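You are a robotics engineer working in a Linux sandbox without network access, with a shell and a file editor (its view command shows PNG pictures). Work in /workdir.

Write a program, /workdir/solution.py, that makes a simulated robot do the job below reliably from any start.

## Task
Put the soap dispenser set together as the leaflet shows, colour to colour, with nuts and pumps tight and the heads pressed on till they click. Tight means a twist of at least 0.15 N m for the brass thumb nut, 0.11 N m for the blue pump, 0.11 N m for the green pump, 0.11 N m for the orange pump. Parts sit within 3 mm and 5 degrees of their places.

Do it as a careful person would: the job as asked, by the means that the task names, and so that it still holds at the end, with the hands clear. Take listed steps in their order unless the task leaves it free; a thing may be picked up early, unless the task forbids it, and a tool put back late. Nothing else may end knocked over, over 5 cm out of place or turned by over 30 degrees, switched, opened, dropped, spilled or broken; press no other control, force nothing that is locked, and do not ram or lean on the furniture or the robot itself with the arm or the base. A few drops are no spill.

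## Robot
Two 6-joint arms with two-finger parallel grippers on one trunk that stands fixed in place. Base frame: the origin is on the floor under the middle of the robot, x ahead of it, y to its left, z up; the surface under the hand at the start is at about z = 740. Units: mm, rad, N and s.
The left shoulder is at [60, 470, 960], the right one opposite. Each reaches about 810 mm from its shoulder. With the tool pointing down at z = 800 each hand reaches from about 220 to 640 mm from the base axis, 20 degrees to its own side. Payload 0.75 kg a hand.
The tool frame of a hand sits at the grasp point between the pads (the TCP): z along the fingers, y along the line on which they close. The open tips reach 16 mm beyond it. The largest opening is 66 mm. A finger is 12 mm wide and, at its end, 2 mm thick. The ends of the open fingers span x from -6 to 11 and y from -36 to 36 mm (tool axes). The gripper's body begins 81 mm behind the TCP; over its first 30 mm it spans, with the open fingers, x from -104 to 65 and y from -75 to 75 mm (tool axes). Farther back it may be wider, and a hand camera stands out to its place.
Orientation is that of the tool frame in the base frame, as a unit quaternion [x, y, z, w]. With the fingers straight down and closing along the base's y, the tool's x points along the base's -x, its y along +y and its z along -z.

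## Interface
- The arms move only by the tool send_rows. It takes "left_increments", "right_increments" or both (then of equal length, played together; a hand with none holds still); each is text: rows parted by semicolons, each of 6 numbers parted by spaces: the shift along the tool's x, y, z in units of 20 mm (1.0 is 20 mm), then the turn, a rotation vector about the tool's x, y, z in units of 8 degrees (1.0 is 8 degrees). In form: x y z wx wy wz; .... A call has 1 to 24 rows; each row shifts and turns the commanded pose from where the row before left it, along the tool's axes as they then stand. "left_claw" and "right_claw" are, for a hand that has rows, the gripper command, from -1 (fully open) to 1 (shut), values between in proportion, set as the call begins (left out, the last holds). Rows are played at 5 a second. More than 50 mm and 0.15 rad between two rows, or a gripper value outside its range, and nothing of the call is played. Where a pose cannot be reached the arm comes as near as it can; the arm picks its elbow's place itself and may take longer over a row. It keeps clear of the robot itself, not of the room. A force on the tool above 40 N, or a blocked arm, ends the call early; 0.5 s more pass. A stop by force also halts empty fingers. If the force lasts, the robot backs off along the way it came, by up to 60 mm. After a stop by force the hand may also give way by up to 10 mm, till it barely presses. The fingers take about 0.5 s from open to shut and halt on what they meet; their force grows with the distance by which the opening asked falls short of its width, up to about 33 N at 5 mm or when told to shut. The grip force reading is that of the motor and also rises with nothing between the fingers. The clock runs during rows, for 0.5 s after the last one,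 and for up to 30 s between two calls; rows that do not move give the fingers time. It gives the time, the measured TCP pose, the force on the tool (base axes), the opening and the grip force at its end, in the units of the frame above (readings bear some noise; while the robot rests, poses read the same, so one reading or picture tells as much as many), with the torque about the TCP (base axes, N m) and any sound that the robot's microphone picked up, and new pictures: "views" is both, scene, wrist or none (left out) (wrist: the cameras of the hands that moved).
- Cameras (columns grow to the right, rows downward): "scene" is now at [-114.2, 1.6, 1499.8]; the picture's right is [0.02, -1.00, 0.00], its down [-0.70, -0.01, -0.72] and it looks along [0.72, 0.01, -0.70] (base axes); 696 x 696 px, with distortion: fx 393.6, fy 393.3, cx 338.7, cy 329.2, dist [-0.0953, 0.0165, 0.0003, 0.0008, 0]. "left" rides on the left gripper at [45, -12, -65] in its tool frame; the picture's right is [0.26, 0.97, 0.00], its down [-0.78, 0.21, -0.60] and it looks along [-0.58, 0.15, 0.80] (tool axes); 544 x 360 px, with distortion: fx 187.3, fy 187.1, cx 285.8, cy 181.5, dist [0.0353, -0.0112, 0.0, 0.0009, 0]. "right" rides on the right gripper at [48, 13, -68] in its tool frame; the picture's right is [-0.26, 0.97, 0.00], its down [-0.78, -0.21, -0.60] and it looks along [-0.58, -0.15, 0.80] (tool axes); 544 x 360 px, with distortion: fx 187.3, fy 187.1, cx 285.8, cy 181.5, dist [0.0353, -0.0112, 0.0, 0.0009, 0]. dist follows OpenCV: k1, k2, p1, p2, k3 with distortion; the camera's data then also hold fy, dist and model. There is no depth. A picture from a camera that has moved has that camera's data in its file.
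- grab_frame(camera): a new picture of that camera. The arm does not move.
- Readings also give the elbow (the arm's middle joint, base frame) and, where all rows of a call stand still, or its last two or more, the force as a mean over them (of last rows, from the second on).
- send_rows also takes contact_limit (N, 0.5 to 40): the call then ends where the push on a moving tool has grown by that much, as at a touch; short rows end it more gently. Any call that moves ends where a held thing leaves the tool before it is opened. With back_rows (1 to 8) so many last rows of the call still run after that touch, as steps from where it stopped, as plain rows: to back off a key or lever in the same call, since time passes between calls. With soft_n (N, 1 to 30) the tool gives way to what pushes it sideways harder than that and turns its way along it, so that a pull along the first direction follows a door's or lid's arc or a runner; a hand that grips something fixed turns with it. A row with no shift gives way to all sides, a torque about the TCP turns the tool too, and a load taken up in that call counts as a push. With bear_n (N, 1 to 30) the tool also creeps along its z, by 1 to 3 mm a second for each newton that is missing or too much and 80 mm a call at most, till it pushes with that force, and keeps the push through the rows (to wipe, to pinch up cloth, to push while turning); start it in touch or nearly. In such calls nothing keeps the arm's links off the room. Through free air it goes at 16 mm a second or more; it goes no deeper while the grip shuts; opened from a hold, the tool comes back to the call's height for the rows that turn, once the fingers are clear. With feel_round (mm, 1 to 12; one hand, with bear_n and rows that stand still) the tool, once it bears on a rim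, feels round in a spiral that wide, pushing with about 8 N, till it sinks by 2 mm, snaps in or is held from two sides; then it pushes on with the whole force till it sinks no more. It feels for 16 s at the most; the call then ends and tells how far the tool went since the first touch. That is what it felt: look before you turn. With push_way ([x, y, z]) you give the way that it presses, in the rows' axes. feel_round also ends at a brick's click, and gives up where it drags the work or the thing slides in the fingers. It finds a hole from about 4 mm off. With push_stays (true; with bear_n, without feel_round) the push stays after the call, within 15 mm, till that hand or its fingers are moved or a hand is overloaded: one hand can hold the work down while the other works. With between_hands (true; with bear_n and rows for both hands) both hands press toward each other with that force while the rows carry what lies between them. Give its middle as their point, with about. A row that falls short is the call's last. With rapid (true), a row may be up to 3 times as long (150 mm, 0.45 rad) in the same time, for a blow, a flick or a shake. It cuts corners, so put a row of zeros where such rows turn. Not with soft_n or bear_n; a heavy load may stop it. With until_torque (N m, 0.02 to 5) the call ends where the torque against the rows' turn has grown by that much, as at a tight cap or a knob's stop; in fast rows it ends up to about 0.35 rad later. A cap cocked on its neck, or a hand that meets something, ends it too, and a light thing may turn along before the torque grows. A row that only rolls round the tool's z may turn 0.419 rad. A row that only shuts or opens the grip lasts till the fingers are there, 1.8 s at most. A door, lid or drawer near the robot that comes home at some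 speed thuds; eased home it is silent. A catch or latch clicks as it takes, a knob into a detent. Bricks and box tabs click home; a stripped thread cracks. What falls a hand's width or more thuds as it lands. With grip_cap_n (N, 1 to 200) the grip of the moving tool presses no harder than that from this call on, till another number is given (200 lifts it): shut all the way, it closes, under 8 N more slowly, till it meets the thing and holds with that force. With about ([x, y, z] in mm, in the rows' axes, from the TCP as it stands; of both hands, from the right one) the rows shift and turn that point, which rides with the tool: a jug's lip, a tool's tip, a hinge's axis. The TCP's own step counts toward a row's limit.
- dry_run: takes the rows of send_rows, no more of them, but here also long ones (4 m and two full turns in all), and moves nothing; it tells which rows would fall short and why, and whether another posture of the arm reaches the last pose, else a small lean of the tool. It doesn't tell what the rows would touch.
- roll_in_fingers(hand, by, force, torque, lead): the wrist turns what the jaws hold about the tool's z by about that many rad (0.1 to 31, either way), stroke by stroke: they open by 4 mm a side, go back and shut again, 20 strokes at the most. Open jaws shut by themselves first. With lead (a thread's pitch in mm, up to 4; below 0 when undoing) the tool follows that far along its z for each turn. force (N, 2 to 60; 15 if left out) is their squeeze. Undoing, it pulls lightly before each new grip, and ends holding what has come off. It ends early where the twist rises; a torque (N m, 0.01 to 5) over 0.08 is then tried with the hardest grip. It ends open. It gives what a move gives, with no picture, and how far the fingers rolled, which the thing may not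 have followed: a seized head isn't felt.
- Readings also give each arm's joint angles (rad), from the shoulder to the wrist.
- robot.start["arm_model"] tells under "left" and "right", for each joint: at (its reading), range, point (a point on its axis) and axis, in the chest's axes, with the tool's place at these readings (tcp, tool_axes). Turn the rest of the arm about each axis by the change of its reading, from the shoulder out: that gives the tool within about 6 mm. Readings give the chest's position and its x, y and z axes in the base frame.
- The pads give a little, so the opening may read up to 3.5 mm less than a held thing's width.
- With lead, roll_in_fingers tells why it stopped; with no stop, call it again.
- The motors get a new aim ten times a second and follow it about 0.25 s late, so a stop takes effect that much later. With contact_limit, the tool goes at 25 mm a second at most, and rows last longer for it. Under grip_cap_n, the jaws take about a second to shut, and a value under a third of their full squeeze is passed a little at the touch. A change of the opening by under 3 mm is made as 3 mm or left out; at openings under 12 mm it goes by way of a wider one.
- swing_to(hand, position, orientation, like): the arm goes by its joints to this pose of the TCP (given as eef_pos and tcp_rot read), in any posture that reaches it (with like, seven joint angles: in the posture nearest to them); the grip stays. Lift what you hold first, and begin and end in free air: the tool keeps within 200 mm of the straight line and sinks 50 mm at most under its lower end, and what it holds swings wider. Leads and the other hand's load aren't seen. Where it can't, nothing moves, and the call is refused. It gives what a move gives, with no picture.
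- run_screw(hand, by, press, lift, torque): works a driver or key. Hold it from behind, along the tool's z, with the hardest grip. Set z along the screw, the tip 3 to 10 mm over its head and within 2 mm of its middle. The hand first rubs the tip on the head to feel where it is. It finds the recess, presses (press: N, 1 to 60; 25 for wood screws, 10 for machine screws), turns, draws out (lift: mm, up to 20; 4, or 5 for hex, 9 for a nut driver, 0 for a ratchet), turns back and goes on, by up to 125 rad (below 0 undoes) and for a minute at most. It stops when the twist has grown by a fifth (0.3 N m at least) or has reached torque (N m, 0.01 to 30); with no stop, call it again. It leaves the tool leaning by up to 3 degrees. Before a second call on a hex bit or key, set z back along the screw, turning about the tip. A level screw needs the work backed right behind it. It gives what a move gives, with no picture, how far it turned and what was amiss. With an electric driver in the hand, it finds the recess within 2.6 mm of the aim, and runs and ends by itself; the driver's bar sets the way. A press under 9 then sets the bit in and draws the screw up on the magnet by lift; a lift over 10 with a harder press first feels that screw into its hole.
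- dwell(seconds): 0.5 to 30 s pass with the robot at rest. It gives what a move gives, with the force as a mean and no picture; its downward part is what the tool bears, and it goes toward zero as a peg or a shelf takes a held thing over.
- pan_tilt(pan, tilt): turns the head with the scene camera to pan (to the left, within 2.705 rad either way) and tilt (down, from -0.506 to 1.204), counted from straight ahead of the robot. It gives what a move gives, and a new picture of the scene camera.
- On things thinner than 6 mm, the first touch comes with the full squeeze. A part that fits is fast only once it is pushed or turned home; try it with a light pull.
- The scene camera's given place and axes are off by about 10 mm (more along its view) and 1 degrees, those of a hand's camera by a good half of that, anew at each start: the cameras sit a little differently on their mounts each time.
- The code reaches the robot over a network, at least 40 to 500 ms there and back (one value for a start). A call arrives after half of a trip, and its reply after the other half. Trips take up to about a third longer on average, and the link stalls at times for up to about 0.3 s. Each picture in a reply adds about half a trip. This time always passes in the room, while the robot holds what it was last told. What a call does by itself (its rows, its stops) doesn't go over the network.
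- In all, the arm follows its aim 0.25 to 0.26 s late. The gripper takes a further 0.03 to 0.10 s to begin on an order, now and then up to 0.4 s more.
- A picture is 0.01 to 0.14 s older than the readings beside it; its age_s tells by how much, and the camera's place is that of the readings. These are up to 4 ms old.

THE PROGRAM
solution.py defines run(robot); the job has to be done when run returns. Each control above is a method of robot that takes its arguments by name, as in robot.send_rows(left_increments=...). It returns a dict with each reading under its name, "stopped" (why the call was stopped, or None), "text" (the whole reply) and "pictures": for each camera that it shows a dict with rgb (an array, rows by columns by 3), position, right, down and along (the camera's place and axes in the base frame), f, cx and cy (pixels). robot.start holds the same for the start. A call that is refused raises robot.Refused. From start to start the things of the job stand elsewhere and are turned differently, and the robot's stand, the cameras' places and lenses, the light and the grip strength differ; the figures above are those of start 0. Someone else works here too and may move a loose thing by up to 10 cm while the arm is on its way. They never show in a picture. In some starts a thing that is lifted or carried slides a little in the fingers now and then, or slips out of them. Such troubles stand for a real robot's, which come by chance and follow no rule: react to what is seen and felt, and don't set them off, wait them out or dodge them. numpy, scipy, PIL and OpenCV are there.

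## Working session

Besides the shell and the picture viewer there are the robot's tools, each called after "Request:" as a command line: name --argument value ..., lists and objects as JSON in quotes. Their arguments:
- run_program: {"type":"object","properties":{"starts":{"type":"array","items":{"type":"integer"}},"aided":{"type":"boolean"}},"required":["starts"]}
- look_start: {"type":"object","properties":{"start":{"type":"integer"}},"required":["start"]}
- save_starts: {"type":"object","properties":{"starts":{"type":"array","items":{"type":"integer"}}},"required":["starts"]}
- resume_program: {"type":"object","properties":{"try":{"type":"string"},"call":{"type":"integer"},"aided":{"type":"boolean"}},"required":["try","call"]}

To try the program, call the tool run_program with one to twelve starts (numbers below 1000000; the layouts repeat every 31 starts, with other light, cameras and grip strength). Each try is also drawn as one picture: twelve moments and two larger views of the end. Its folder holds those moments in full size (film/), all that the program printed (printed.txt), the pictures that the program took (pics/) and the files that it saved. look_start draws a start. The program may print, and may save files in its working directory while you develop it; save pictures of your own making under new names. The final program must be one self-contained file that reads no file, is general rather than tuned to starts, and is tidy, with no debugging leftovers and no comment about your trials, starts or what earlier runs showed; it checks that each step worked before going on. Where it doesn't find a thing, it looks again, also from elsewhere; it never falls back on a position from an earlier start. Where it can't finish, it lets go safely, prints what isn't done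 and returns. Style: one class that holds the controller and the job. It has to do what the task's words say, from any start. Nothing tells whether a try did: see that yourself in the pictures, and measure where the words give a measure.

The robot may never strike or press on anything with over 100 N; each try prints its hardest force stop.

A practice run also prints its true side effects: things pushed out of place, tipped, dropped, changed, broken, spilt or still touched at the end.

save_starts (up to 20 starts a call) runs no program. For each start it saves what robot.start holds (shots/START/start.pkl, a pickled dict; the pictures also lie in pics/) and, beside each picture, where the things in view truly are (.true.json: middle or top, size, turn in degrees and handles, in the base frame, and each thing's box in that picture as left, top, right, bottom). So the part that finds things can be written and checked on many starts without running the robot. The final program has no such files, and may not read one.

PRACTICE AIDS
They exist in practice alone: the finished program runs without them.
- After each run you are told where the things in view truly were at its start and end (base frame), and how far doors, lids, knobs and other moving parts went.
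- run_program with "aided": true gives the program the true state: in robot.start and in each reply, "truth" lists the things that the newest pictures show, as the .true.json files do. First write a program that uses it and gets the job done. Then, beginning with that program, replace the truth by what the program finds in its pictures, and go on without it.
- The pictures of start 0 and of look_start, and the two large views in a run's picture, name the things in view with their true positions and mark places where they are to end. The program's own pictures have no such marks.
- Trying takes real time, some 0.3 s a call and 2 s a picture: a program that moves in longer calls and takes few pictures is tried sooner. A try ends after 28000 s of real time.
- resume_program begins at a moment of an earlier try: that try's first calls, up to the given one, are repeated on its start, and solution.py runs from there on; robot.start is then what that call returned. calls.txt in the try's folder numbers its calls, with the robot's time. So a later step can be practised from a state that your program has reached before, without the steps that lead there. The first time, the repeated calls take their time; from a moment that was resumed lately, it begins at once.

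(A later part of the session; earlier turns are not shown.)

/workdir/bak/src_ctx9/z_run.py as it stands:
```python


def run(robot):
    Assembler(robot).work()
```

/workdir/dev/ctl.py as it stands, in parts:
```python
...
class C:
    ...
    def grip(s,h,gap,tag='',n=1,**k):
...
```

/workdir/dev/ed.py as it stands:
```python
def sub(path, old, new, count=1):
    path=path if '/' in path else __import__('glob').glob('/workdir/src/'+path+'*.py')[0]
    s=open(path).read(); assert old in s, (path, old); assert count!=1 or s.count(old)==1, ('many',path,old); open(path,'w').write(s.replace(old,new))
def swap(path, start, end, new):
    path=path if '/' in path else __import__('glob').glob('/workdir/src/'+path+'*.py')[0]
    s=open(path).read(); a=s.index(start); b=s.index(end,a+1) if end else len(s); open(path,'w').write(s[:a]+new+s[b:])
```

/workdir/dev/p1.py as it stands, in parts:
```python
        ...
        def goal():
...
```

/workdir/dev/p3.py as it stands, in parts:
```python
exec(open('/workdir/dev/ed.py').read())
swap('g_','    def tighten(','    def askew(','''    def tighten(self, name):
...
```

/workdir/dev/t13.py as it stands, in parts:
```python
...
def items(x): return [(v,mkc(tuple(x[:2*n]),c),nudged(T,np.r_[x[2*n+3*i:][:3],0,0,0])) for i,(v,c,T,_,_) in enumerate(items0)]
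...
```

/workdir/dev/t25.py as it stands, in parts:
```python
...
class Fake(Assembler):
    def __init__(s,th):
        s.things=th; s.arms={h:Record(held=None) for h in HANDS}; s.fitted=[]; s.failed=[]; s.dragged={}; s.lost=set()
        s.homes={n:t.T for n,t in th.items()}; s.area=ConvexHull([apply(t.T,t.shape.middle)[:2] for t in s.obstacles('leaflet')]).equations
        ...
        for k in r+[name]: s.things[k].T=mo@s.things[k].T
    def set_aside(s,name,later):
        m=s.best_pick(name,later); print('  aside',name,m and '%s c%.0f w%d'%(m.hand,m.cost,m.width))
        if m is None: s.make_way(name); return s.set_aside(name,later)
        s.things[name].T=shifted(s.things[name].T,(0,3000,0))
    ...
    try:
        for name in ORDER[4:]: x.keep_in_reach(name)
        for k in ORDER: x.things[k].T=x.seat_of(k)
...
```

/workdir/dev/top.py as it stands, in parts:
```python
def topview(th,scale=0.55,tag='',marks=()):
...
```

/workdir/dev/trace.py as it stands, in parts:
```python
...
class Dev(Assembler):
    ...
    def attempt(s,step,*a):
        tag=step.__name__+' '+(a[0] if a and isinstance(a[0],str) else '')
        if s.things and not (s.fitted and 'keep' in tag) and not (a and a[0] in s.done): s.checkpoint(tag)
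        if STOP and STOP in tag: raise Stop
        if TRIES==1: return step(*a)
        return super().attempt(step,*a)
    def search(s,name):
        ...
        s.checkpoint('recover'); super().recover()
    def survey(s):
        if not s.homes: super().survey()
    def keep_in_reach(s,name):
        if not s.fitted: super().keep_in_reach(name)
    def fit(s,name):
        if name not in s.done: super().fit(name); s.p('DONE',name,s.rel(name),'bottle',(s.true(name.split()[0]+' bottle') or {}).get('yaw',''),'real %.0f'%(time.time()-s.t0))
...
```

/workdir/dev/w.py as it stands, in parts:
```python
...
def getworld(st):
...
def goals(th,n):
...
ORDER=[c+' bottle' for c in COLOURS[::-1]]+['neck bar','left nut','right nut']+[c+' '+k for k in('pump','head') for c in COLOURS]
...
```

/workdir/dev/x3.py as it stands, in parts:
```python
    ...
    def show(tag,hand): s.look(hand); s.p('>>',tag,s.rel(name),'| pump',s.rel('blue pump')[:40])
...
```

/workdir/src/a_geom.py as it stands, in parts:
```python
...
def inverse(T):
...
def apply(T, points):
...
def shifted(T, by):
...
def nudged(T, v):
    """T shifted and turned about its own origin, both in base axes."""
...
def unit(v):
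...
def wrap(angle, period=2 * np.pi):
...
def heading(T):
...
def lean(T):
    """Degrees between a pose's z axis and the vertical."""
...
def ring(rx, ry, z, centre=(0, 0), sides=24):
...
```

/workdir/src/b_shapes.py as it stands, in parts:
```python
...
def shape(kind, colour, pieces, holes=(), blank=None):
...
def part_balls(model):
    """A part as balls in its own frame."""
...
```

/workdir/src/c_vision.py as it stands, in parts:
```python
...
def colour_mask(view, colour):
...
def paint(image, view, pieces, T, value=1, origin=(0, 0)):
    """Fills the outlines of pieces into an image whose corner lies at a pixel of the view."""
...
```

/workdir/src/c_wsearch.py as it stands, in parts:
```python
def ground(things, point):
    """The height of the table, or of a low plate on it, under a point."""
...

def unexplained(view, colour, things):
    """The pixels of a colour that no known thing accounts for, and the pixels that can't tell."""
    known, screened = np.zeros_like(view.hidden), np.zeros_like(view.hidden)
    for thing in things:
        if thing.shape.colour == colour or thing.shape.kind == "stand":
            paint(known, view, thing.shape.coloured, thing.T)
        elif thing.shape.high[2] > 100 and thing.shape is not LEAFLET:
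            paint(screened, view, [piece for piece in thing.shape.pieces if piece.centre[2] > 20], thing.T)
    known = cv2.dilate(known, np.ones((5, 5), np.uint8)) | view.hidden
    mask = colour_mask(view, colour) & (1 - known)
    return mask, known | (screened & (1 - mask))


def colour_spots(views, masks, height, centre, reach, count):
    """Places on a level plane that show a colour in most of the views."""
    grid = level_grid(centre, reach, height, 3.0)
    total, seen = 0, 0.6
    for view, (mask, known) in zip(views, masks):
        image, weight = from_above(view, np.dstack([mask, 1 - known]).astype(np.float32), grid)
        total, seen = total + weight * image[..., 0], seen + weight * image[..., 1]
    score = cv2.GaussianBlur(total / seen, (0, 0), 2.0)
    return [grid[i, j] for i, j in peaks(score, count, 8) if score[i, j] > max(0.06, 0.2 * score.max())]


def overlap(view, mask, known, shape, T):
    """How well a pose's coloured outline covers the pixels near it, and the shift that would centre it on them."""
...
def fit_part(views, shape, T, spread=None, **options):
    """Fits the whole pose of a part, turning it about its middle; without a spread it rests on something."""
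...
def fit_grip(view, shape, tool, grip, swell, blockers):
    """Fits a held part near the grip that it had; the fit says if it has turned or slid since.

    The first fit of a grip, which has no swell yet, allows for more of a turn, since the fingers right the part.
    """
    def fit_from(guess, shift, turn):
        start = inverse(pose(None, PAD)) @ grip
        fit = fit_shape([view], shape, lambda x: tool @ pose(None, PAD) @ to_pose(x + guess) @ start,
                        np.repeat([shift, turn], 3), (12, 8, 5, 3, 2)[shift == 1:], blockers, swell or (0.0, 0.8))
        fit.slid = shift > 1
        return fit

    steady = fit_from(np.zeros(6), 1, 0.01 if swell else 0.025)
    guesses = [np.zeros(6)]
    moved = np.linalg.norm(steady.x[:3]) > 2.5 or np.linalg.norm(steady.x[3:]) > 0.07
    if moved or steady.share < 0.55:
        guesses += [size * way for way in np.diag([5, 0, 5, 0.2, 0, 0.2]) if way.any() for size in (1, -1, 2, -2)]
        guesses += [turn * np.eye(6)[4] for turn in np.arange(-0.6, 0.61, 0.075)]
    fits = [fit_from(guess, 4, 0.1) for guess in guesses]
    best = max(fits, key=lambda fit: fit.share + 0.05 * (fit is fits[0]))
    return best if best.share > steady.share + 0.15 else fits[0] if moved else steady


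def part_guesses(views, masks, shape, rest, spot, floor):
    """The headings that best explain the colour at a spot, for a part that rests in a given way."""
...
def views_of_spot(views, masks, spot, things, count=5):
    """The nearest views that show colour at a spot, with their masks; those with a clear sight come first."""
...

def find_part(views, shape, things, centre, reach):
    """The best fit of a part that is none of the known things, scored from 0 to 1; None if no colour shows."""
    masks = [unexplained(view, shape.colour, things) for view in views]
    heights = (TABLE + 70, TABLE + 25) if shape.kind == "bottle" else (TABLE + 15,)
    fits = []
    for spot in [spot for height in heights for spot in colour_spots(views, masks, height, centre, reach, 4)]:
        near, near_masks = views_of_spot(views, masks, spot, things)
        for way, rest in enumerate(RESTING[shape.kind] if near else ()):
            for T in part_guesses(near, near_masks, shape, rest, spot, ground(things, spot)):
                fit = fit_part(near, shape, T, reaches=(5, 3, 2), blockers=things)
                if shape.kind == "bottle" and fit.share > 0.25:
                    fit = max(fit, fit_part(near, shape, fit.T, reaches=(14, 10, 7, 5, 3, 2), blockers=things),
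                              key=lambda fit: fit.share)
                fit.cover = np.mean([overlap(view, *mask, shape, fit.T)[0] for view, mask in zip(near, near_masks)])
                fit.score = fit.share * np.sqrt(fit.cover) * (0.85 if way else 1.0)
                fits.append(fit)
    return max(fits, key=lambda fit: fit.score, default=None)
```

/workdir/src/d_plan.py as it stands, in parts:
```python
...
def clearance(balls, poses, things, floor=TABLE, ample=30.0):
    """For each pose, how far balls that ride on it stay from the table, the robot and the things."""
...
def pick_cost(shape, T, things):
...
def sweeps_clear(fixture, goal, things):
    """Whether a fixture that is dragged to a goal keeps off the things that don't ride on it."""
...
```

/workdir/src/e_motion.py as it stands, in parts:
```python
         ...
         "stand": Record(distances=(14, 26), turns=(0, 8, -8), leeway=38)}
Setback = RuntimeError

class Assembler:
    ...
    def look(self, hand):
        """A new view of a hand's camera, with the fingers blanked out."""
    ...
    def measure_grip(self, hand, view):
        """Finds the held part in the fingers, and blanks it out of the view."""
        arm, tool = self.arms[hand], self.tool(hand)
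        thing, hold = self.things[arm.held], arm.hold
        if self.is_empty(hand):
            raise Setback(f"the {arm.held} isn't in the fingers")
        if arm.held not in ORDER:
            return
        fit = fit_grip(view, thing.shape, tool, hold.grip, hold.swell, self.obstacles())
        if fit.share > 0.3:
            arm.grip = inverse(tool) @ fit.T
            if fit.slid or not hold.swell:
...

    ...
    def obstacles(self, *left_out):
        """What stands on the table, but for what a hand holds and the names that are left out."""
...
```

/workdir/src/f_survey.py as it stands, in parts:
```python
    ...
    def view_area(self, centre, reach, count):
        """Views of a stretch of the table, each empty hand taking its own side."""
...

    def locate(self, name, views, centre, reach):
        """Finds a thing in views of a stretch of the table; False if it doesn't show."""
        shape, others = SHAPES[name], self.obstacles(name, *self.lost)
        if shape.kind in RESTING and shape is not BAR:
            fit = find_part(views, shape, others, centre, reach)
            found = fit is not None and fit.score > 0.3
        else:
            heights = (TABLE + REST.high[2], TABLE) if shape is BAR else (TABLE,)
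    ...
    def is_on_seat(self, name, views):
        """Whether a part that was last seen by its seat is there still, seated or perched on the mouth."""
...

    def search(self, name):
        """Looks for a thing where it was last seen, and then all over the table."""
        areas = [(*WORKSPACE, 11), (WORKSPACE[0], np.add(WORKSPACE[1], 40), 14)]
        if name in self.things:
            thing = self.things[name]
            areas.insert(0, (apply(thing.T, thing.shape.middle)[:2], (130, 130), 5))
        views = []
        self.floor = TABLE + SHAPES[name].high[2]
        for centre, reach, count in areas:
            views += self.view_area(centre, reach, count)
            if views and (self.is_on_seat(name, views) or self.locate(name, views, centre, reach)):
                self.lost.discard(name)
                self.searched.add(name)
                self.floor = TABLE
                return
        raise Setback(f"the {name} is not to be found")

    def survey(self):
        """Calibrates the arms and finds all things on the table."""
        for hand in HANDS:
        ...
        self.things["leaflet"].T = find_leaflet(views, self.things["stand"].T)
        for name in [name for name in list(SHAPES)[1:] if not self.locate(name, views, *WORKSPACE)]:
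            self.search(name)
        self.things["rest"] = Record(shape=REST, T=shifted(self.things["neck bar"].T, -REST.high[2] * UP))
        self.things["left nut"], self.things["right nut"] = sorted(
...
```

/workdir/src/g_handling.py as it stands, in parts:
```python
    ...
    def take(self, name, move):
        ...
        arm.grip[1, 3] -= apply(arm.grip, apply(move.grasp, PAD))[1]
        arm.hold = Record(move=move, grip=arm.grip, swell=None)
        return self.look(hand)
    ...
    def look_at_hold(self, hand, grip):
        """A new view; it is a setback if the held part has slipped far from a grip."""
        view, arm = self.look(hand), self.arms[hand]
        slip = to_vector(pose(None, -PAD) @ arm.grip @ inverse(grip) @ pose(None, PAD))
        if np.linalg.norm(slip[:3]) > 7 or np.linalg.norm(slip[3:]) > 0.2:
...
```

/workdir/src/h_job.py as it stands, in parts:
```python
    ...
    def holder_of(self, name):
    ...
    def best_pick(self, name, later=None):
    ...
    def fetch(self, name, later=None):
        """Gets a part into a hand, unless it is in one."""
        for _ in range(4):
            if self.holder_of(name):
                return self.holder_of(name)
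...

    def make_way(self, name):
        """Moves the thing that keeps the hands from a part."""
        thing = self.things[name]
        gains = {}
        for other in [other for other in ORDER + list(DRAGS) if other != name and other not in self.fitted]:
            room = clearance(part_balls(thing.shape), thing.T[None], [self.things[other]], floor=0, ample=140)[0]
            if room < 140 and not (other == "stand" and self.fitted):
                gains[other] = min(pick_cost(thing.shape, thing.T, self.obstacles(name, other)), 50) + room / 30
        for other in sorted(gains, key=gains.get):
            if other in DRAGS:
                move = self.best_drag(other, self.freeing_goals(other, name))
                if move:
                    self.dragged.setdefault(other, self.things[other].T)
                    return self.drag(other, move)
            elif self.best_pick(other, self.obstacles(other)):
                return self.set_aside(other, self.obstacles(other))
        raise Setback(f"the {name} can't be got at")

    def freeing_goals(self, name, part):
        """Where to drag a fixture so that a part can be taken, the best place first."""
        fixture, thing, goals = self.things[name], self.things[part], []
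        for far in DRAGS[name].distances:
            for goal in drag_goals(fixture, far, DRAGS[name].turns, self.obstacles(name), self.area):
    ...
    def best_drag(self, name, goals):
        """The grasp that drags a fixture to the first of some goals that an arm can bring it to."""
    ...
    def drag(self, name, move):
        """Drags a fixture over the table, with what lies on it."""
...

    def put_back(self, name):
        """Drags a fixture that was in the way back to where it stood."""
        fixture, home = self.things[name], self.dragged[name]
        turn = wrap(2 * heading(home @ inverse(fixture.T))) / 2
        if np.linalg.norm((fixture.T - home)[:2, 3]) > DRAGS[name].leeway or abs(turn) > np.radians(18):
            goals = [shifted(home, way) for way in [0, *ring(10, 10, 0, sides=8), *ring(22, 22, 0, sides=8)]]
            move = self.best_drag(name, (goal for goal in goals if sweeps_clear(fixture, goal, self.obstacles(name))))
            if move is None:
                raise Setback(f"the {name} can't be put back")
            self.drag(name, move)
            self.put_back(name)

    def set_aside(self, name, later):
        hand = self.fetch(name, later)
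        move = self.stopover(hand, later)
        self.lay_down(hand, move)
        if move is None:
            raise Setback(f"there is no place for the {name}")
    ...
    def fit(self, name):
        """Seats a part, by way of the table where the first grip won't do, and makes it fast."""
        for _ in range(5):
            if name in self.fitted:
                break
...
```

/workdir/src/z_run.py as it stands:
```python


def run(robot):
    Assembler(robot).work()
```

```bash
cd /workdir && cat > /tmp/e3.py <<'EOF'
exec(open('dev/ed.py').read())
# F2
sub('c_wsearch','''        guesses += [size * way for way in np.diag([5, 0, 5, 0.2, 0, 0.2]) if way.any() for size in (1, -1, 2, -2)]
        guesses += [turn * np.eye(6)[4] for turn in np.arange(-0.6, 0.61, 0.075)]
''','''        guesses += [size * way for way in np.diag([5, 0, 5, 0.2, 0, 0.2]) if way.any() for size in (1, -1, 2, -2)]
        guesses += [turn * np.eye(6)[4] for turn in np.arange(-0.6, 0.61, 0.075)]
    if steady.share < 0.3:
        guesses += [(x, 0, z, 0, turn, 0) for x, z in ((0, 0), (6, 0), (-6, 0), (0, 6)) for turn in np.arange(-1.2, 1.21, 0.15)]
''')
sub('c_wsearch','steady.share + 0.15','steady.share + 0.1')
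sub('e','''        if fit.share > 0.3:
            arm.grip''','''        hold.unseen = 0 if fit.share > 0.3 else hold.unseen + 1
        if not hold.unseen:
            arm.grip''')
sub('g','arm.hold = Record(move=move, grip=arm.grip, swell=None)','arm.hold = Record(move=move, grip=arm.grip, swell=None, unseen=0)')
sub('g','''        """A new view; it is a setback if the held part has slipped far from a grip."""
        view, arm = self.look(hand), self.arms[hand]
''','''        """A new view; it is a setback if the held part has slipped far from a grip, or can't be made out any more."""
        view, arm = self.look(hand), self.arms[hand]
        if arm.hold.unseen > 1 and arm.hold.move.fits and len(self.failed) < 3:
            arm.hold.move.fits = False
            raise Setback(f"the {arm.held} can't be made out in the fingers")
''')
# B, E
swap('c_wsearch','def unexplained(','def colour_spots','''def unexplained(view, colour, things, labels=True):
    """The pixels of a colour that no known thing accounts for, and the pixels that can't tell.

    The stand's labels come in all colours, so it is left out as a whole where they could mislead.
    """
    known, screened = np.zeros_like(view.hidden), np.zeros_like(view.hidden)
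    for thing in things:
        if thing.shape.colour == colour or (labels and thing.shape is STAND):
            paint(known, view, thing.shape.coloured, thing.T)
        elif labels and thing.shape.high[2] > 100 and thing.shape is not LEAFLET:
            paint(screened, view, [piece for piece in thing.shape.pieces if piece.centre[2] > 20], thing.T)
    known = cv2.dilate(known, np.ones((5, 5), np.uint8)) | view.hidden
    mask = colour_mask(view, colour) & (1 - known)
    return mask, known | (screened & (1 - mask))


''')
swap('c_wsearch','def find_part(',None,'''def find_part(views, shape, things, centre, reach, floor=None):
    """The best fit of a part that is none of the known things, scored from 0 to 1; None if no colour shows.

    With a floor, the part lies on something of about that height, perhaps at a slant, and not on the table.
    """
    masks = [unexplained(view, shape.colour, things, labels=not floor) for view in views]
    heights = np.add(floor or TABLE, (70, 25) if shape.kind == "bottle" else (15,))
    spread = (4, 4, 6, 0.15, 0.15, 0.2) if floor else None
    fits = []
    for spot in [spot for height in heights for spot in colour_spots(views, masks, height, centre, reach, 4)]:
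        near, near_masks = views_of_spot(views, masks, spot, things)
        for way, rest in enumerate(RESTING[shape.kind] if near else ()):
            for T in part_guesses(near, near_masks, shape, rest, spot, floor or ground(things, spot)):
                fit = fit_part(near, shape, T, spread, reaches=(5, 3, 2), blockers=things)
                if shape.kind == "bottle" and fit.share > 0.25:
                    fit = max(fit, fit_part(near, shape, fit.T, spread, reaches=(14, 10, 7, 5, 3, 2), blockers=things),
                              key=lambda fit: fit.share)
                fit.cover = np.mean([overlap(view, *mask, shape, fit.T)[0] for view, mask in zip(near, near_masks)])
                fit.score = fit.share * np.sqrt(fit.cover) * (0.85 if way else 1.0)
                fits.append(fit)
    return max(fits, key=lambda fit: fit.score, default=None)
''')
sub('f','''            fit = find_part(views, shape, others, centre, reach)
            found = fit is not None and fit.score > 0.3
''','''            fit = max(filter(None, (find_part(views, shape, others, centre, reach, floor) for floor in floors)),
                      key=lambda fit: fit.score, default=None)
            found = fit is not None and fit.score > 0.3
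''')
sub('f','''    def locate(self, name, views, centre, reach):
        """Finds a thing in views of a stretch of the table; False if it doesn't show."""''','''    def locate(self, name, views, centre, reach, floors=(None,)):
        """Finds a thing in views of a stretch of the table, a part also on floors above it; False if it doesn't show."""''')
swap('f','    def search(self, name):','    def survey(','''    def search(self, name):
        """Looks for a thing where it was last seen, then all over the table, and also on top of other things."""
        areas = [(*WORKSPACE, 11), (WORKSPACE[0], np.add(WORKSPACE[1], 40), 14)]
        if name in self.things:
            thing = self.things[name]
            areas.insert(0, (apply(thing.T, thing.shape.middle)[:2], (130, 130), 5))
        views = []
        self.floor = TABLE + SHAPES[name].high[2]
        for centre, reach, count in areas:
            views += self.view_area(centre, reach, count)
            if views and (self.is_on_seat(name, views) or self.locate(name, views, centre, reach)
                          or (count > 5 and self.locate(name, views, centre, reach, LEDGES))):
                self.lost.discard(name)
                self.searched.add(name)
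                self.floor = TABLE
                return
        raise Setback(f"the {name} is not to be found")

''')
sub('e','''Setback = RuntimeError''','''# Heights at which a part that has got away may have come to lie: on the stand's base, on a bottle, on the bar.
LEDGES = (TABLE + 30, TABLE + 70, TABLE + 113)
Setback = RuntimeError''')
sub('f','''        for name in [name for name in list(SHAPES)[1:] if not self.locate(name, views, *WORKSPACE)]:
            self.search(name)
''','''        missing = [name for name in list(SHAPES)[1:] if not self.locate(name, views, *WORKSPACE)]
        toppled = [name for name, thing in self.things.items() if lean(thing.T) > 45 and thing.shape.kind != "pump"]
        for name in missing + toppled:
            self.search(name)
''')
swap('h','    def make_way(','    def freeing_goals','''    def make_way(self, name):
        """Looks again at a part that the hands can't get at, or else moves the thing that keeps them from it."""
        if name not in self.searched:
            return self.search(name)
        thing = self.things[name]
        costs = {}
        for other in [other for other in ORDER + list(DRAGS) if other != name and other not in self.fitted]:
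            room = clearance(part_balls(thing.shape), thing.T[None], [self.things[other]], floor=0, ample=140)[0]
            if room < 140:
                cost = min(pick_cost(thing.shape, thing.T, self.obstacles(name, other)), 50)
                costs[other] = cost + room / 30 + 10 * (other in self.searched)
        for other in sorted(costs, key=costs.get):
            if other in DRAGS:
                move = self.best_drag(other, self.freeing_goals(other, name))
                if move:
                    self.dragged.setdefault(other, self.things[other].T)
                    return self.drag(other, move)
            elif costs[other] < 60 and self.best_pick(other, self.obstacles(other)):
                return self.set_aside(other, self.obstacles(other))
        raise Setback(f"the {name} can't be got at")

''')
sub('h','''        for _ in range(4):
            if self.holder_of(name):''','''        for _ in range(5):
            if self.holder_of(name):''')
swap('h','    def keep_in_reach(','    def fit(','''    def by_its_turn(self, name):
        """The things around a part when its turn comes, with the stand having crept toward it."""
        off = apply(inverse(self.things["stand"].T), self.things[name].T[:3, 3])
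        creep = self.things["stand"].T[:3, :3] @ unit(np.r_[off[0], off[1] - np.clip(off[1], -160, 160), 0]) * CREEP
        places = {key: min(self.goals(key), key=lambda goal: goal[0])[1] for key in ORDER[:ORDER.index(name)]}
        places["stand"] = self.things["stand"].T
        return [Record(shape=other.shape, T=shifted(places[key], creep)) if key in places else other
                for key, other in self.things.items() if key != name]

    def keep_in_reach(self, name):
        """Frees a part, and moves it if it could not be got at any more when its turn comes."""
        thing = self.things[name]
        for _ in range(2):
            if not self.holder_of(name) and np.isinf(pick_cost(thing.shape, thing.T, self.obstacles(name))):
                self.make_way(name)
        if self.holder_of(name) or (pick_cost(thing.shape, thing.T, self.by_its_turn(name))
                                    > min(max(pick_cost(thing.shape, thing.T, self.obstacles(name)) + 3, 8), 99)):
            self.set_aside(name, self.by_its_turn(name))

''')
sub('e','''Setback = RuntimeError''','''CREEP = 10.0
Setback = RuntimeError''')
EOF
python /tmp/e3.py && ./mk.py final && python dev/lint.py solution.py; cat dev/w.py; cat dev/t41.py
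```

```text
undefined []
unused ['run', '__init__', '_']
self calls missing set()
long [1928] lines 2400
exec(open('/workdir/dev/off.py').read())
exec(open('/workdir/dev/top.py').read())
def getworld(st):
    Wd=pickle.load(open('/workdir/worlds/%d.pkl'%st,'rb')); th={}
    sh={'stand':STAND,'leaflet':LEAFLET,'neck bar':BAR,'peg board':PEG_BOARD,'pump holder':HOLDER}
    for n,T in Wd.items():
        c=n.split()[0]
        if n in sh: th[n]=Record(shape=sh[n],T=T)
        elif 'nut' in n: th[n]=Record(shape=NUT,T=T)
        elif 'bottle' in n: th[c+' bottle']=Record(shape=BOTTLES[c],T=T)
        elif 'head' in n: th[c+' head']=Record(shape=HEADS[c],T=T)
        else: th[n]=Record(shape=PUMPS[c],T=T)
    a,b=sorted([th.pop('nut1'),th.pop('nut2')],key=lambda t:-t.T[1,3]); th['left nut'],th['right nut']=a,b
    th['rest']=Record(shape=REST,T=up(th['neck bar'].T,-16)); return th
def goals(th,n):
    T=th['stand'].T@pose(None,(0,*SEATS[n]))
    return [(abs(wrap(a,360))/120,T@pose(rot_z(np.radians(180+a)))) for a in range(0,360,30)] if 'head' in n else [(0,T)]
def desc(m):
    if m is None: return 'NONE'
    tool=forward(m.hand,m.q); return '%s%s %.0f w%d t%d'%(m.hand[0],'' if m.direct else '+',m.cost,m.width,180-lean(tool))
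ORDER=[c+' bottle' for c in COLOURS[::-1]]+['neck bar','left nut','right nut']+[c+' '+k for k in('pump','head') for c in COLOURS]
def area_of(th): return ConvexHull([apply(t.T,t.shape.middle)[:2] for n,t in th.items() if n!='leaflet']).equations
exec(open('/workdir/dev/off.py').read())
rng=np.random.default_rng(0)
for name in ('left nut','blue head','blue pump','blue bottle'):
    sh=SHAPES[name]; tab=grasp_table(sh.kind)
    for k,rest in enumerate(RESTING[sh.kind]):
        cs=[]
        for i in range(25):
            T=pose(rot_z(rng.uniform(0,6.28)),(rng.uniform(250,620),rng.uniform(-550,550),TABLE+rng.uniform(-1,1)))@rest
            cs.append(pick_cost(sh,T,[]))
        cs=np.array(cs); print(name,k,'ok %.2f'%np.isfinite(cs).mean(),'median %.1f'%np.median(cs))
```

```bash
cd /workdir && cat > /tmp/e4.py <<'EOF'
exec(open('dev/ed.py').read())
sub('f','''            found = fit is not None and fit.score > 0.3
''','''            found = fit is not None and fit.score > (0.4 if floors[0] else 0.3)
''')
sub('dev/t25.py','s.lost=set()','s.lost=set(); s.searched=set()')
sub('dev/t25.py','''    def set_aside(''','''    def search(s,name): s.searched.add(name)
    def set_aside(''')
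sub('dev/t25.py','for name in ORDER[4:]: x.keep_in_reach(name)','for name in ORDER[4:]: x.searched=set(); x.keep_in_reach(name)')
EOF
python /tmp/e4.py; head -20 dev/off.py; python dev/t41.py; (OMP_NUM_THREADS=1 python dev/t25.py $(seq 0 15) > /tmp/t25a.txt 2>&1 &) ; OMP_NUM_THREADS=1 timeout 500 python dev/t25.py $(seq 16 30) > /tmp/t25b.txt 2>&1; sleep 20; cat /tmp/t25a.txt /tmp/t25b.txt | tr '\n' ';' | sed 's/  */ /g; s/t [0-9]*;/&\n/g'
```

```text
import pickle,sys,glob,time,json
for f in sorted(glob.glob('/workdir/src/[a-y]_*.py')): pass
exec(''.join(open(f).read() for f in sorted(glob.glob('/workdir/src/[a-y]_*.py')))+open('/workdir/dev/cal.py').read()+open('/workdir/dev/lab.py').read())
np.set_printoptions(suppress=True,linewidth=190,precision=2)
def load(run): return pickle.load(open(glob.glob('/workdir/runs/'+run+'*/log.pkl')[0],'rb'))
def thaw(V):
    for v in V: v.rgb=v.rgb.astype('float32'); v.layers={}
    return V
def truth(start): return json.load(open(glob.glob('/workdir/shots/%d/pics/*scene.true.json'%start)[0]))['things']
def image(v): return (255*(v.rgb[...,::-1].clip(0,255)/255)**.8).astype('uint8')
def overlay(v,items,scale=1.25,tag=''):
    im=cv2.resize(image(v),None,fx=scale,fy=scale,interpolation=cv2.INTER_CUBIC)
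    for s,T in items:
        try: P,px,n,c=outline(v,s,T,spacing=3)
        except ValueError: continue
        for p in ((px+.5)*scale-.5).round().astype(int): cv2.circle(im,tuple(map(int,p)),0,(255,0,255),-1)
    cv2.putText(im,tag,(5,14),0,.5,(0,0,255)); return im
def draw(v,s,T,scale=3,pad=15,size=None,tag=''):
    P,px,n,c=outline(v,s,T,spacing=2); im=image(v)
    if not len(px): return np.zeros((10,10,3),'uint8')
left nut 0 ok 1.00 median 1.7
left nut 1 ok 1.00 median 5.1
left nut 2 ok 1.00 median 1.7
blue head 0 ok 1.00 median 1.1
blue head 1 ok 1.00 median 1.0
blue head 2 ok 1.00 median 0.9
blue head 3 ok 1.00 median 1.9
blue head 4 ok 1.00 median 2.0
blue pump 0 ok 1.00 median 1.2
blue pump 1 ok 1.00 median 1.1
blue bottle 0 ok 1.00 median 0.5
blue bottle 1 ok 0.96 median 0.7
16; aside right nut right c14 w24; t 10;
17; aside orange head right c16 w26; t 11;
18; t 7;
19; aside right nut left c10 w24; t 13;
20; t 8;
21; aside green pump left c16 w4; aside blue pump right c14 w4; aside orange pump None; drag pump holder [ 55. -95.] 20.0 right c2 []; aside orange pump right c14 w30; drag pump holder [-55. 95.] -20.0 right c2 []; t 22;
22; aside right nut left c10 w24; t 12;
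23; t 8;
24; aside orange pump left c12 w30; t 13;
25; aside blue head right c13 w26; t 8;
26; t 7;
27; t 6;
28; t 6;
29; aside green pump left c11 w30; t 11;
30; t 7;
```

```bash
cd /workdir && sleep 30; cat /tmp/t25a.txt | tr '\n' ';' | sed 's/  */ /g; s/t [0-9]*;/&\n/g'; pgrep -f t25.py
```

```text
26259
```

```bash
cd /workdir && sleep 45; cat /tmp/t25a.txt | tr '\n' ';' | sed 's/  */ /g; s/t [0-9]*;/&\n/g'; pgrep -f t25.py
```

```text
0; drag pump holder [ 0. 160.] 0.0 right c2 []; drag pump holder [ -0. -160.] 0.0 right c1 []; t 9;
1; drag stand [-12. 7.] 0.0 left c1 []; aside green pump right c12 w30; aside blue head left c9 w26; t 18;
2; aside blue pump right c19 w8; t 8;
3; aside right nut left c11 w24; t 12;
4; drag pump holder [-70. 0.] 0.0 right c1 ['green pump']; drag pump holder [-18. -30.] -20.0 right c1 ['green pump']; aside orange head left c18 w26; drag pump holder [87. 30.] 20.0 right c1 []; t 23;
5; aside green pump right c16 w12; t 10;
6; aside right nut left c12 w24; t 10;
7; aside orange pump right c15 w30; t 9;
8; drag stand [-12. 7.] 8.0 right c1 []; aside right nut left c11 w24; aside blue pump right c11 w30; aside green pump None; aside green pump None; drag pump holder [ 18. -30.] 20.0 right c2 ['green pump']; aside green pump right c15 w4; aside orange pump right c9 w30; aside green head None; drag pump holder [-35. 0.] 40.0 right c1 []; aside green head right c11 w26; the pump holder can't be put back; t 40;
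9; aside green pump right c11 w30; t 8;
10; t 7;
11; t 7;
12; drag pump holder [-30. -18.] -0.0 right c1 []; aside orange pump left c13 w12; drag pump holder [30. 18.] -0.0 right c2 []; t 16;
13; aside right nut left c10 w24; drag pump holder [18. 30.] 0.0 right c1 []; drag pump holder [-17. -30.] -0.0 right c1 []; t 12;
14; aside orange pump right c13 w30; t 7;
15; aside green pump right c17 w4; aside orange pump left c10 w30; t 13;
```

```bash
cd /workdir && grep -E "DRAG|MAKE_WAY|LAY_DOWN|PUT_BACK|SETBACK|found pump holder|found stand" runs/052_start70/trace.txt | cut -c1-120; cat dev/top.py; cat > /tmp/v8.py <<'EOF'
exec(open('/workdir/dev/w.py').read())
im=topview(getworld(8)); cv2.imwrite('/workdir/v/m.png',np.array(im)[...,::-1])
EOF
python /tmp/v8.py
```

```text
 217 MAKE_WAY right nut
 217  DRAG stand right c1 w13 tilt40 e1.21
SETBACK the right nut isn't as it was
SETBACK there is no room to take the right nut that way
SETBACK the left arm stopped: stopped in row 3 (left hand): the force on the tool passed its limit at 40 N (the readings
SETBACK there is no room to take the right nut that way
 404 LAY_DOWN left c8 w24 tilt32 e1.38
SETBACK the orange bottle doesn't seem to sit right
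 578   found stand [ 4.3  9.6 -0. ] l0/0
1497 LAY_DOWN right c8 w30 tilt26 e1.98
SETBACK the right arm can't follow its way
1738 MAKE_WAY green pump
1738  DRAG pump holder right c2 w4 tilt65 e2.29
1820 LAY_DOWN right c8 w4 tilt13 e1.03
SETBACK the fingers miss the green pump
2101   found stand [ 3.9 10.3  0.3] l0/0
SETBACK the orange pump isn't as it was
2297 LAY_DOWN right c8 w30 tilt44 e1.92
SETBACK the orange pump doesn't seem to sit right
2567   found stand [4.1 9.  0.3] l0/0
SETBACK the right arm can't follow its way
2731 MAKE_WAY green head
2731  DRAG pump holder right c1 w4 tilt45 e1.89
SETBACK the green head doesn't go in
2903   found stand [ 4.5 10.8  0.2] l0/0
3078 PUT_BACK stand
3078 PUT_BACK pump holder
3078  DRAG pump holder right c5 w4 tilt45 e1.33
3108  PUT_BACK pump holder
def topview(th,scale=0.55,tag='',marks=()):
    W,H=int(1400*scale),int(680*scale); im=np.full((H,W,3),235,'uint8')
    P=lambda p:np.c_[(700-p[:,1])*scale,(840-p[:,0])*scale]
    col={'blue':(220,90,20),'green':(30,160,30),'orange':(0,110,255),'brass':(0,170,200),'wood':(110,160,200),'metal':(150,150,150),'dark':(60,60,60),'white':(255,255,255),None:(90,90,90)}
    ps=[(apply(t.T,p.corners),p.colour) for t in th.values() for p in t.shape.pieces]
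    for c,k in sorted(ps,key=lambda e:e[0][:,2].max()):
        h=cv2.convexHull((P(c)*16).astype(np.int32))
        if c[:,2].min()>835 and np.ptp(c[:,:2],axis=0).max()>150: cv2.polylines(im,[h],True,(0,0,0),1,cv2.LINE_AA,4)
        else: cv2.fillConvexPoly(im,h,col[k],cv2.LINE_AA,4); cv2.polylines(im,[h],True,(90,90,90),1,cv2.LINE_AA,4) if k=='white' else 0
    for n in marks: cv2.circle(im,tuple(P(apply(th[n].T,th[n].shape.middle)[None])[0].astype(int).tolist()),int(30*scale),(255,0,255),1,cv2.LINE_AA)
    cv2.putText(im,tag,(W-40,45),0,.6,(0,0,255),2); cv2.rectangle(im,(0,0),(W-1,H-1),(0,0,0)); return imTraceback (most recent call last):
  File "/tmp/v8.py", line 2, in <module>
    im=topview(getworld(8)); cv2.imwrite('/workdir/v/m.png',np.array(im)[...,::-1])
  File "<string>", line 9, in topview
KeyError: 'plain'
```

View /workdir/v/m.png

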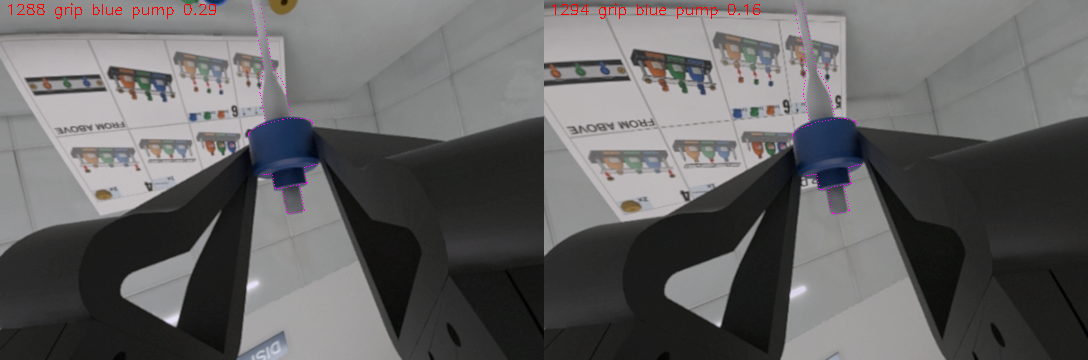

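```bash
cd /workdir && sed -i "s/'metal':/'plain':/" dev/top.py && python /tmp/v8.py
```

```text
(no output)
```

View /workdir/v/m.png

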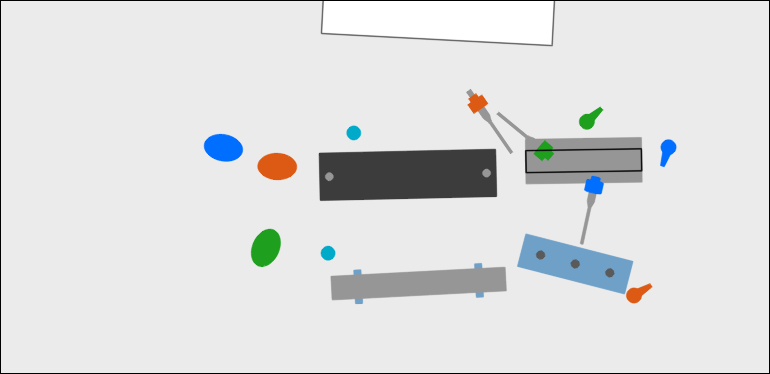

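```bash
cd /workdir && cat > /tmp/e5.py <<'EOF'
exec(open('dev/ed.py').read())
swap('h','    def put_back(','    def set_aside(','''    def put_back(self, name):
        """Drags a fixture that was in the way back to where it stood, if need be in stages."""
        fixture, home = self.things[name], self.dragged[name]
        for _ in range(5):
            off, turn = (home - fixture.T)[:3, 3] * [1, 1, 0], wrap(heading(home) - heading(fixture.T), np.pi)
            if np.linalg.norm(off) < DRAGS[name].leeway and abs(turn) < np.radians(18):
                return
            goals = [nudged(fixture.T, np.r_[along * off + way, 0, 0, about * turn])
                     for along, about in ((1, 1), (1, 0.75), (0.5, 0.5), (0, 0.6), (1, 0))
                     for way in [0, *ring(10, 10, 0, sides=8), *ring(22, 22, 0, sides=8)]]
            move = self.best_drag(name, (goal for goal in goals if sweeps_clear(fixture, goal, self.obstacles(name))))
            if move is None:
                break
            self.drag(name, move)
        raise Setback(f"the {name} can't be put back")

''')
EOF
python /tmp/e5.py; python dev/t25.py 8 0 4 21 2>&1 | tr '\n' ';' | sed 's/  */ /g; s/t [0-9]*;/&\n/g'
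```

```text
8; drag stand [-12. 7.] 8.0 right c1 []; aside right nut left c11 w24; aside blue pump right c11 w30; aside green pump None; aside green pump None; drag pump holder [ 18. -30.] 20.0 right c2 ['green pump']; aside green pump right c15 w4; aside orange pump right c9 w30; aside green head None; drag pump holder [-35. 0.] 40.0 right c1 []; aside green head right c11 w26; drag pump holder [18. 30.] -45.0 right c1 []; t 41;
0; drag pump holder [ 0. 160.] 0.0 right c2 []; drag pump holder [ -0. -160.] 0.0 right c1 []; t 7;
4; drag pump holder [-70. 0.] 0.0 right c1 ['green pump']; drag pump holder [-18. -30.] -20.0 right c1 ['green pump']; aside orange head left c18 w26; drag pump holder [87. 30.] 20.0 right c1 []; t 20;
21; aside green pump left c16 w4; aside blue pump right c14 w4; aside orange pump None; drag pump holder [ 55. -95.] 20.0 right c2 []; aside orange pump right c14 w30; drag pump holder [-55. 95.] -20.0 right c2 []; t 23;
```

```bash
cd /workdir; ls runs/057_start87/ | grep state | tail -5; tail -25 runs/057_start87/trace.txt | cut -c1-150
```

```text
state_00417.0_fit_left_nut.pkl
state_00725.6_fit_right_nut.pkl
state_00803.4_recover.pkl
state_01066.5_recover.pkl
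state_01276.9_end.pkl
 809  SEARCH stand
 858   found stand [ 4.5 -3.8  0.1] l0/0
 858  SEARCH right nut
 900   refit stand 0.68/-0.6 d [-0.1 -0.6  0.8] err [ 4.4 -4.4  0.8] l0/0
 900   refit right nut 0.08/-0.2 d [0. 0. 0.] err [ 11.7 -18.5   7. ] l0/0
 900   refit right nut 0.09/-0.5 d [0. 0. 0.] err [ 10.5 -18.2   6.3] l0/0
 976   refit stand 0.72/-0.7 d [ 0.  -0.1  0.3] err ?
 976   refit right nut 0.08/-0.2 d [0. 0. 0.] err [ 11.7 -18.5   7. ] l0/0
 976   refit right nut 0.11/-0.6 d [0. 0. 0.] err [ 10.5 -18.2   6.3] l0/0
1066   refit stand 0.72/-0.7 d [ 0. -0. -0.] err [ 4.4 -4.5  1.1] l0/0
1066   refit right nut 0.08/-0.2 d [0. 0. 0.] err [ 11.6 -18.5   7.3] l0/0
1066   refit right nut 0.11/-0.6 d [0. 0. 0.] err [ 10.5 -18.2   6.3] l0/0
SETBACK the right nut is not to be found
1066 RECOVER
1070  SEARCH right nut
1112   refit stand 0.65/-0.0 d [ 0.5  0.7 -0.9] err [ 4.6 -3.9  0.2] l0/0
1112   refit right nut 0.14/0.1 d [0. 0. 0.] err [ 11.6 -18.5   7.3] l0/0
1112   refit right nut 0.15/0.5 d [0. 0. 0.] err [ 10.5 -18.2   6.3] l0/0
1186   refit stand 0.60/-0.0 d [-0.1 -0.1 -0.1] err [ 4.5 -4.   0. ] l0/0
1186   refit right nut 0.12/-0.9 d [0. 0. 0.] err [ 12.1 -18.1   6. ] l0/0
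1186   refit right nut 0.14/-0.3 d [0. 0. 0.] err [ 10.5 -18.2   6.3] l0/0
1277   refit stand 0.69/0.1 d [-0.1 -0.1 -0. ] err [ 4.5 -4.   0. ] l0/0
1277   refit right nut 0.10/-0.4 d [0. 0. 0.] err [ 12.1 -18.1   6. ] l0/0
1277   refit right nut 0.12/-0.7 d [0. 0. 0.] err [ 10.5 -18.2   6.3] l0/0
SETBACK the right nut is not to be found
```

```bash
cd /workdir && ./mk.py TRIES=6 STOP="'blue pump'" from=057_start87:00803.4_recover && sed -i "s/if STOP and STOP in tag: raise Stop/if STOP and STOP in tag and 'keep' not in tag: raise Stop/" dev/trace.py solution.py
```

```text
resume 057_start87 call ['399'] state_00803.4_recover.pkl
```

Request:
resume_program --try "057_start87" --call 399 --aided true

```text
start 87: the program ran to its end; ended at 1326 s after 267 calls; force stops 0; side effects: none; picture: runs/060_start87/film.png
truly, at the start (base frame, mm): neck bar middle [409.0, -35.0, 759.0], turned -92.0 degrees; blue dispenser bottle middle [391.0, 456.0, 800.0], turned 53.0 degrees; green dispenser bottle middle [566.0, 452.0, 800.0], turned -69.0 degrees; orange dispenser bottle middle [448.0, 297.0, 800.0], turned 153.0 degrees; brass thumb nut middle [542.0, 265.0, 748.0], turned 108.0 degrees; brass thumb nut middle [309.0, 346.0, 748.0], turned -31.0 degrees; blue pump middle [591.0, -465.0, 754.0], turned -122.0 degrees; blue pump head middle [671.0, -96.0, 751.0], turned 82.0 degrees; green pump middle [524.0, -377.0, 754.0], turned -27.0 degrees; green pump head middle [291.0, -149.0, 751.0], turned 156.0 degrees; orange pump middle [628.0, -205.0, 754.0], turned 45.0 degrees; orange pump head middle [475.0, -294.0, 751.0], turned -138.0 degrees; bar rest middle [409.0, -35.0, 748.0], turned -92.0 degrees; dispenser stand middle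 [518.0, 50.0, 803.0], turned -90.0 degrees; peg board middle [425.0, -346.0, 752.0], turned -71.0 degrees; pump holder middle [560.0, -310.0, 794.0], turned -71.0 degrees
truly, at the end (base frame, mm): neck bar middle [517.0, 50.0, 850.0], turned -88.0 degrees; blue dispenser bottle middle [514.0, 136.0, 810.0], turned 93.0 degrees; green dispenser bottle middle [518.0, 52.0, 810.0], turned -85.0 degrees; orange dispenser bottle middle [521.0, -33.0, 810.0], turned 94.0 degrees; brass thumb nut middle [524.0, -91.0, 862.0], turned 52.0 degrees; brass thumb nut middle [511.0, 194.0, 862.0], turned 19.0 degrees; blue pump middle [591.0, -465.0, 754.0], turned -122.0 degrees; blue pump head middle [671.0, -96.0, 751.0], turned 82.0 degrees; green pump middle [524.0, -377.0, 754.0], turned -27.0 degrees; green pump head middle [291.0, -149.0, 751.0], turned 156.0 degrees; orange pump middle [628.0, -205.0, 754.0], turned 45.0 degrees; orange pump head middle [475.0, -294.0, 751.0], turned -138.0 degrees; bar rest middle [408.0, -34.0, 748.0], turned -92.0 degrees; pump holder middle [560.0, -310.0, 794.0], turned -71.0 degrees; dispenser stand middle [518.0, 52.0, 803.0], turned -87.0 degrees; peg board middle [425.0, -346.0, 752.0], turned -71.0 degrees
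6 done; real 479
```

```bash
cd /workdir && cut -c1-140 runs/060_start87/trace.txt | grep -vE "turn -" | head -70
```

```text
 803 TIGHTEN right nut
 803  REACH_FOR right nut right c6 w24 tilt20 e0.60 turn-161
 807   refit stand 0.74/-0.2 d [0.3 0.1 0.2] err [ 5.1 -3.7 -0.1] l0/0
 807   refit right nut 0.10/0.1 d [0. 0. 0.] err [ 10.1 -18.    6.2] l0/0
SETBACK the right nut isn't as it was
 807 RECOVER
 810  SEARCH stand
 856   found stand [ 4.4 -3.6 -0.4] l0/0
 856  SEARCH right nut
 900   refit stand 0.69/-0.0 d [ 0.2 -0.1  0.1] err [ 4.5 -3.9 -0.3] l0/0
 900   refit right nut 0.11/-0.6 d [0. 0. 0.] err [ 12.2 -18.1   5.5] l0/0
 900   refit right nut 0.12/-0.5 d [0. 0. 0.] err [ 10.3 -18.    5.8] l0/0
 973   refit stand 0.72/-0.2 d [-0.3 -0.3  0.4] err [ 4.3 -4.1  0.1] l0/0
 973   refit right nut 0.13/-0.3 d [0. 0. 0.] err [ 12.2 -18.1   5.5] l0/0
 973   refit right nut 0.14/-0.7 d [0. 0. 0.] err [ 10.3 -18.    5.8] l0/0
 973   found right nut [ 3.  -3.9 -0.8] l1/0
 973 REACH_FOR right nut right c3 w24 tilt20 e1.04
 985  refit right nut 0.79/0.2 d [-0.1  0.7 -0.3] err [ 2.9 -3.1 -1.1] l1/0
 987  refit right nut 0.81/0.3 d [ 0.2  0.1 -0.3] err [ 3.  -3.  -1.3] l0/0
 987  refit stand 0.81/0.0 d [ 0.7  0.3 -1. ] err [ 4.8 -3.7 -0.9] l0/0
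 992 grip 0.56/0.5 gap 24.6 d [-0.3  0.1  0. ] [-0.  1.  0.] err [ 3.  -2.6 -1. ] l1/0
 994 grip 0.71/0.7 gap 24.6 d [ 0.6  0.1 -0.7] [ 0.  0. -0.] err [ 2.6 -2.9 -0.8] l1/0
 994 SEAT right nut right c1 w24 tilt21 e1.20
 997  grip 0.79/0.8 gap 24.6 d [ 0.2 -0.1 -0.2] [ 0.  0. -0.] err [ 2.5 -3.8 -0.2] l0/1
 997  refit stand 0.58/0.3 d [0.3 0.5 0.2] err [ 5.  -3.2 -0.7] l0/0
1000  grip 0.80/0.7 gap 24.6 d [-0.1  0.   0.2] [-0. -0.  0.] err [ 2.4 -3.4 -0.1] l0/1
1000  refit stand 0.56/0.0 d [ 0.1 -0.4  0.6] err [ 5.  -3.5 -0.1] l0/0
1002  peck [-4.   4.4  5. ]
1008  peck [ 0.1 -0.4  1.1]
1011  LEAVE right right nut
1015   refit stand 0.66/0.0 d [-0.8  0.1 -0.2] err [ 4.5 -3.5 -0.3] l0/0
1015   refit right nut 0.84/0.3 d [ 1.4  0.9 -1.2] err [ 3.1 -2.6 -1.3] l0/0
1015 TIGHTEN right nut
1015  REACH_FOR right nut right c7 w24 tilt35 e0.99 turn-142
1020   refit stand 0.81/-0.1 d [ 0.2 -1.7  0.3] err [ 4.7 -5.1  0. ] l0/0
1020   refit right nut 0.82/0.3 d [-0.4 -0.8  0.5] err [ 2.8 -4.9  1. ] l0/0
1022   refit stand 0.83/-0.1 d [ 0.1  0.2 -0.4] err [ 4.8 -4.8 -0.4] l0/0
1022   refit right nut 0.83/0.5 d [-0.1  0.4 -0.6] err [ 2.7 -4.2  0. ] l0/0
1322  LEAVE right right nut
1326   refit stand 0.89/-0.1 d [0.1 0.  0.5] err [ 4.4 -5.4  0.1] l0/0
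1326   refit right nut 0.82/0.2 d [-0.2  1.   0.6] err [ 3.  -5.   0.7] l1/0
1326 DONE right nut [ -1.5  -0.1 122. ] yaw 139.0 tilt 0 stand [518.0, 52.0] -87.0 bottle  real 479
```

```bash
cd /workdir && ./mk.py TRIES=6
```

```text
(no output)
```

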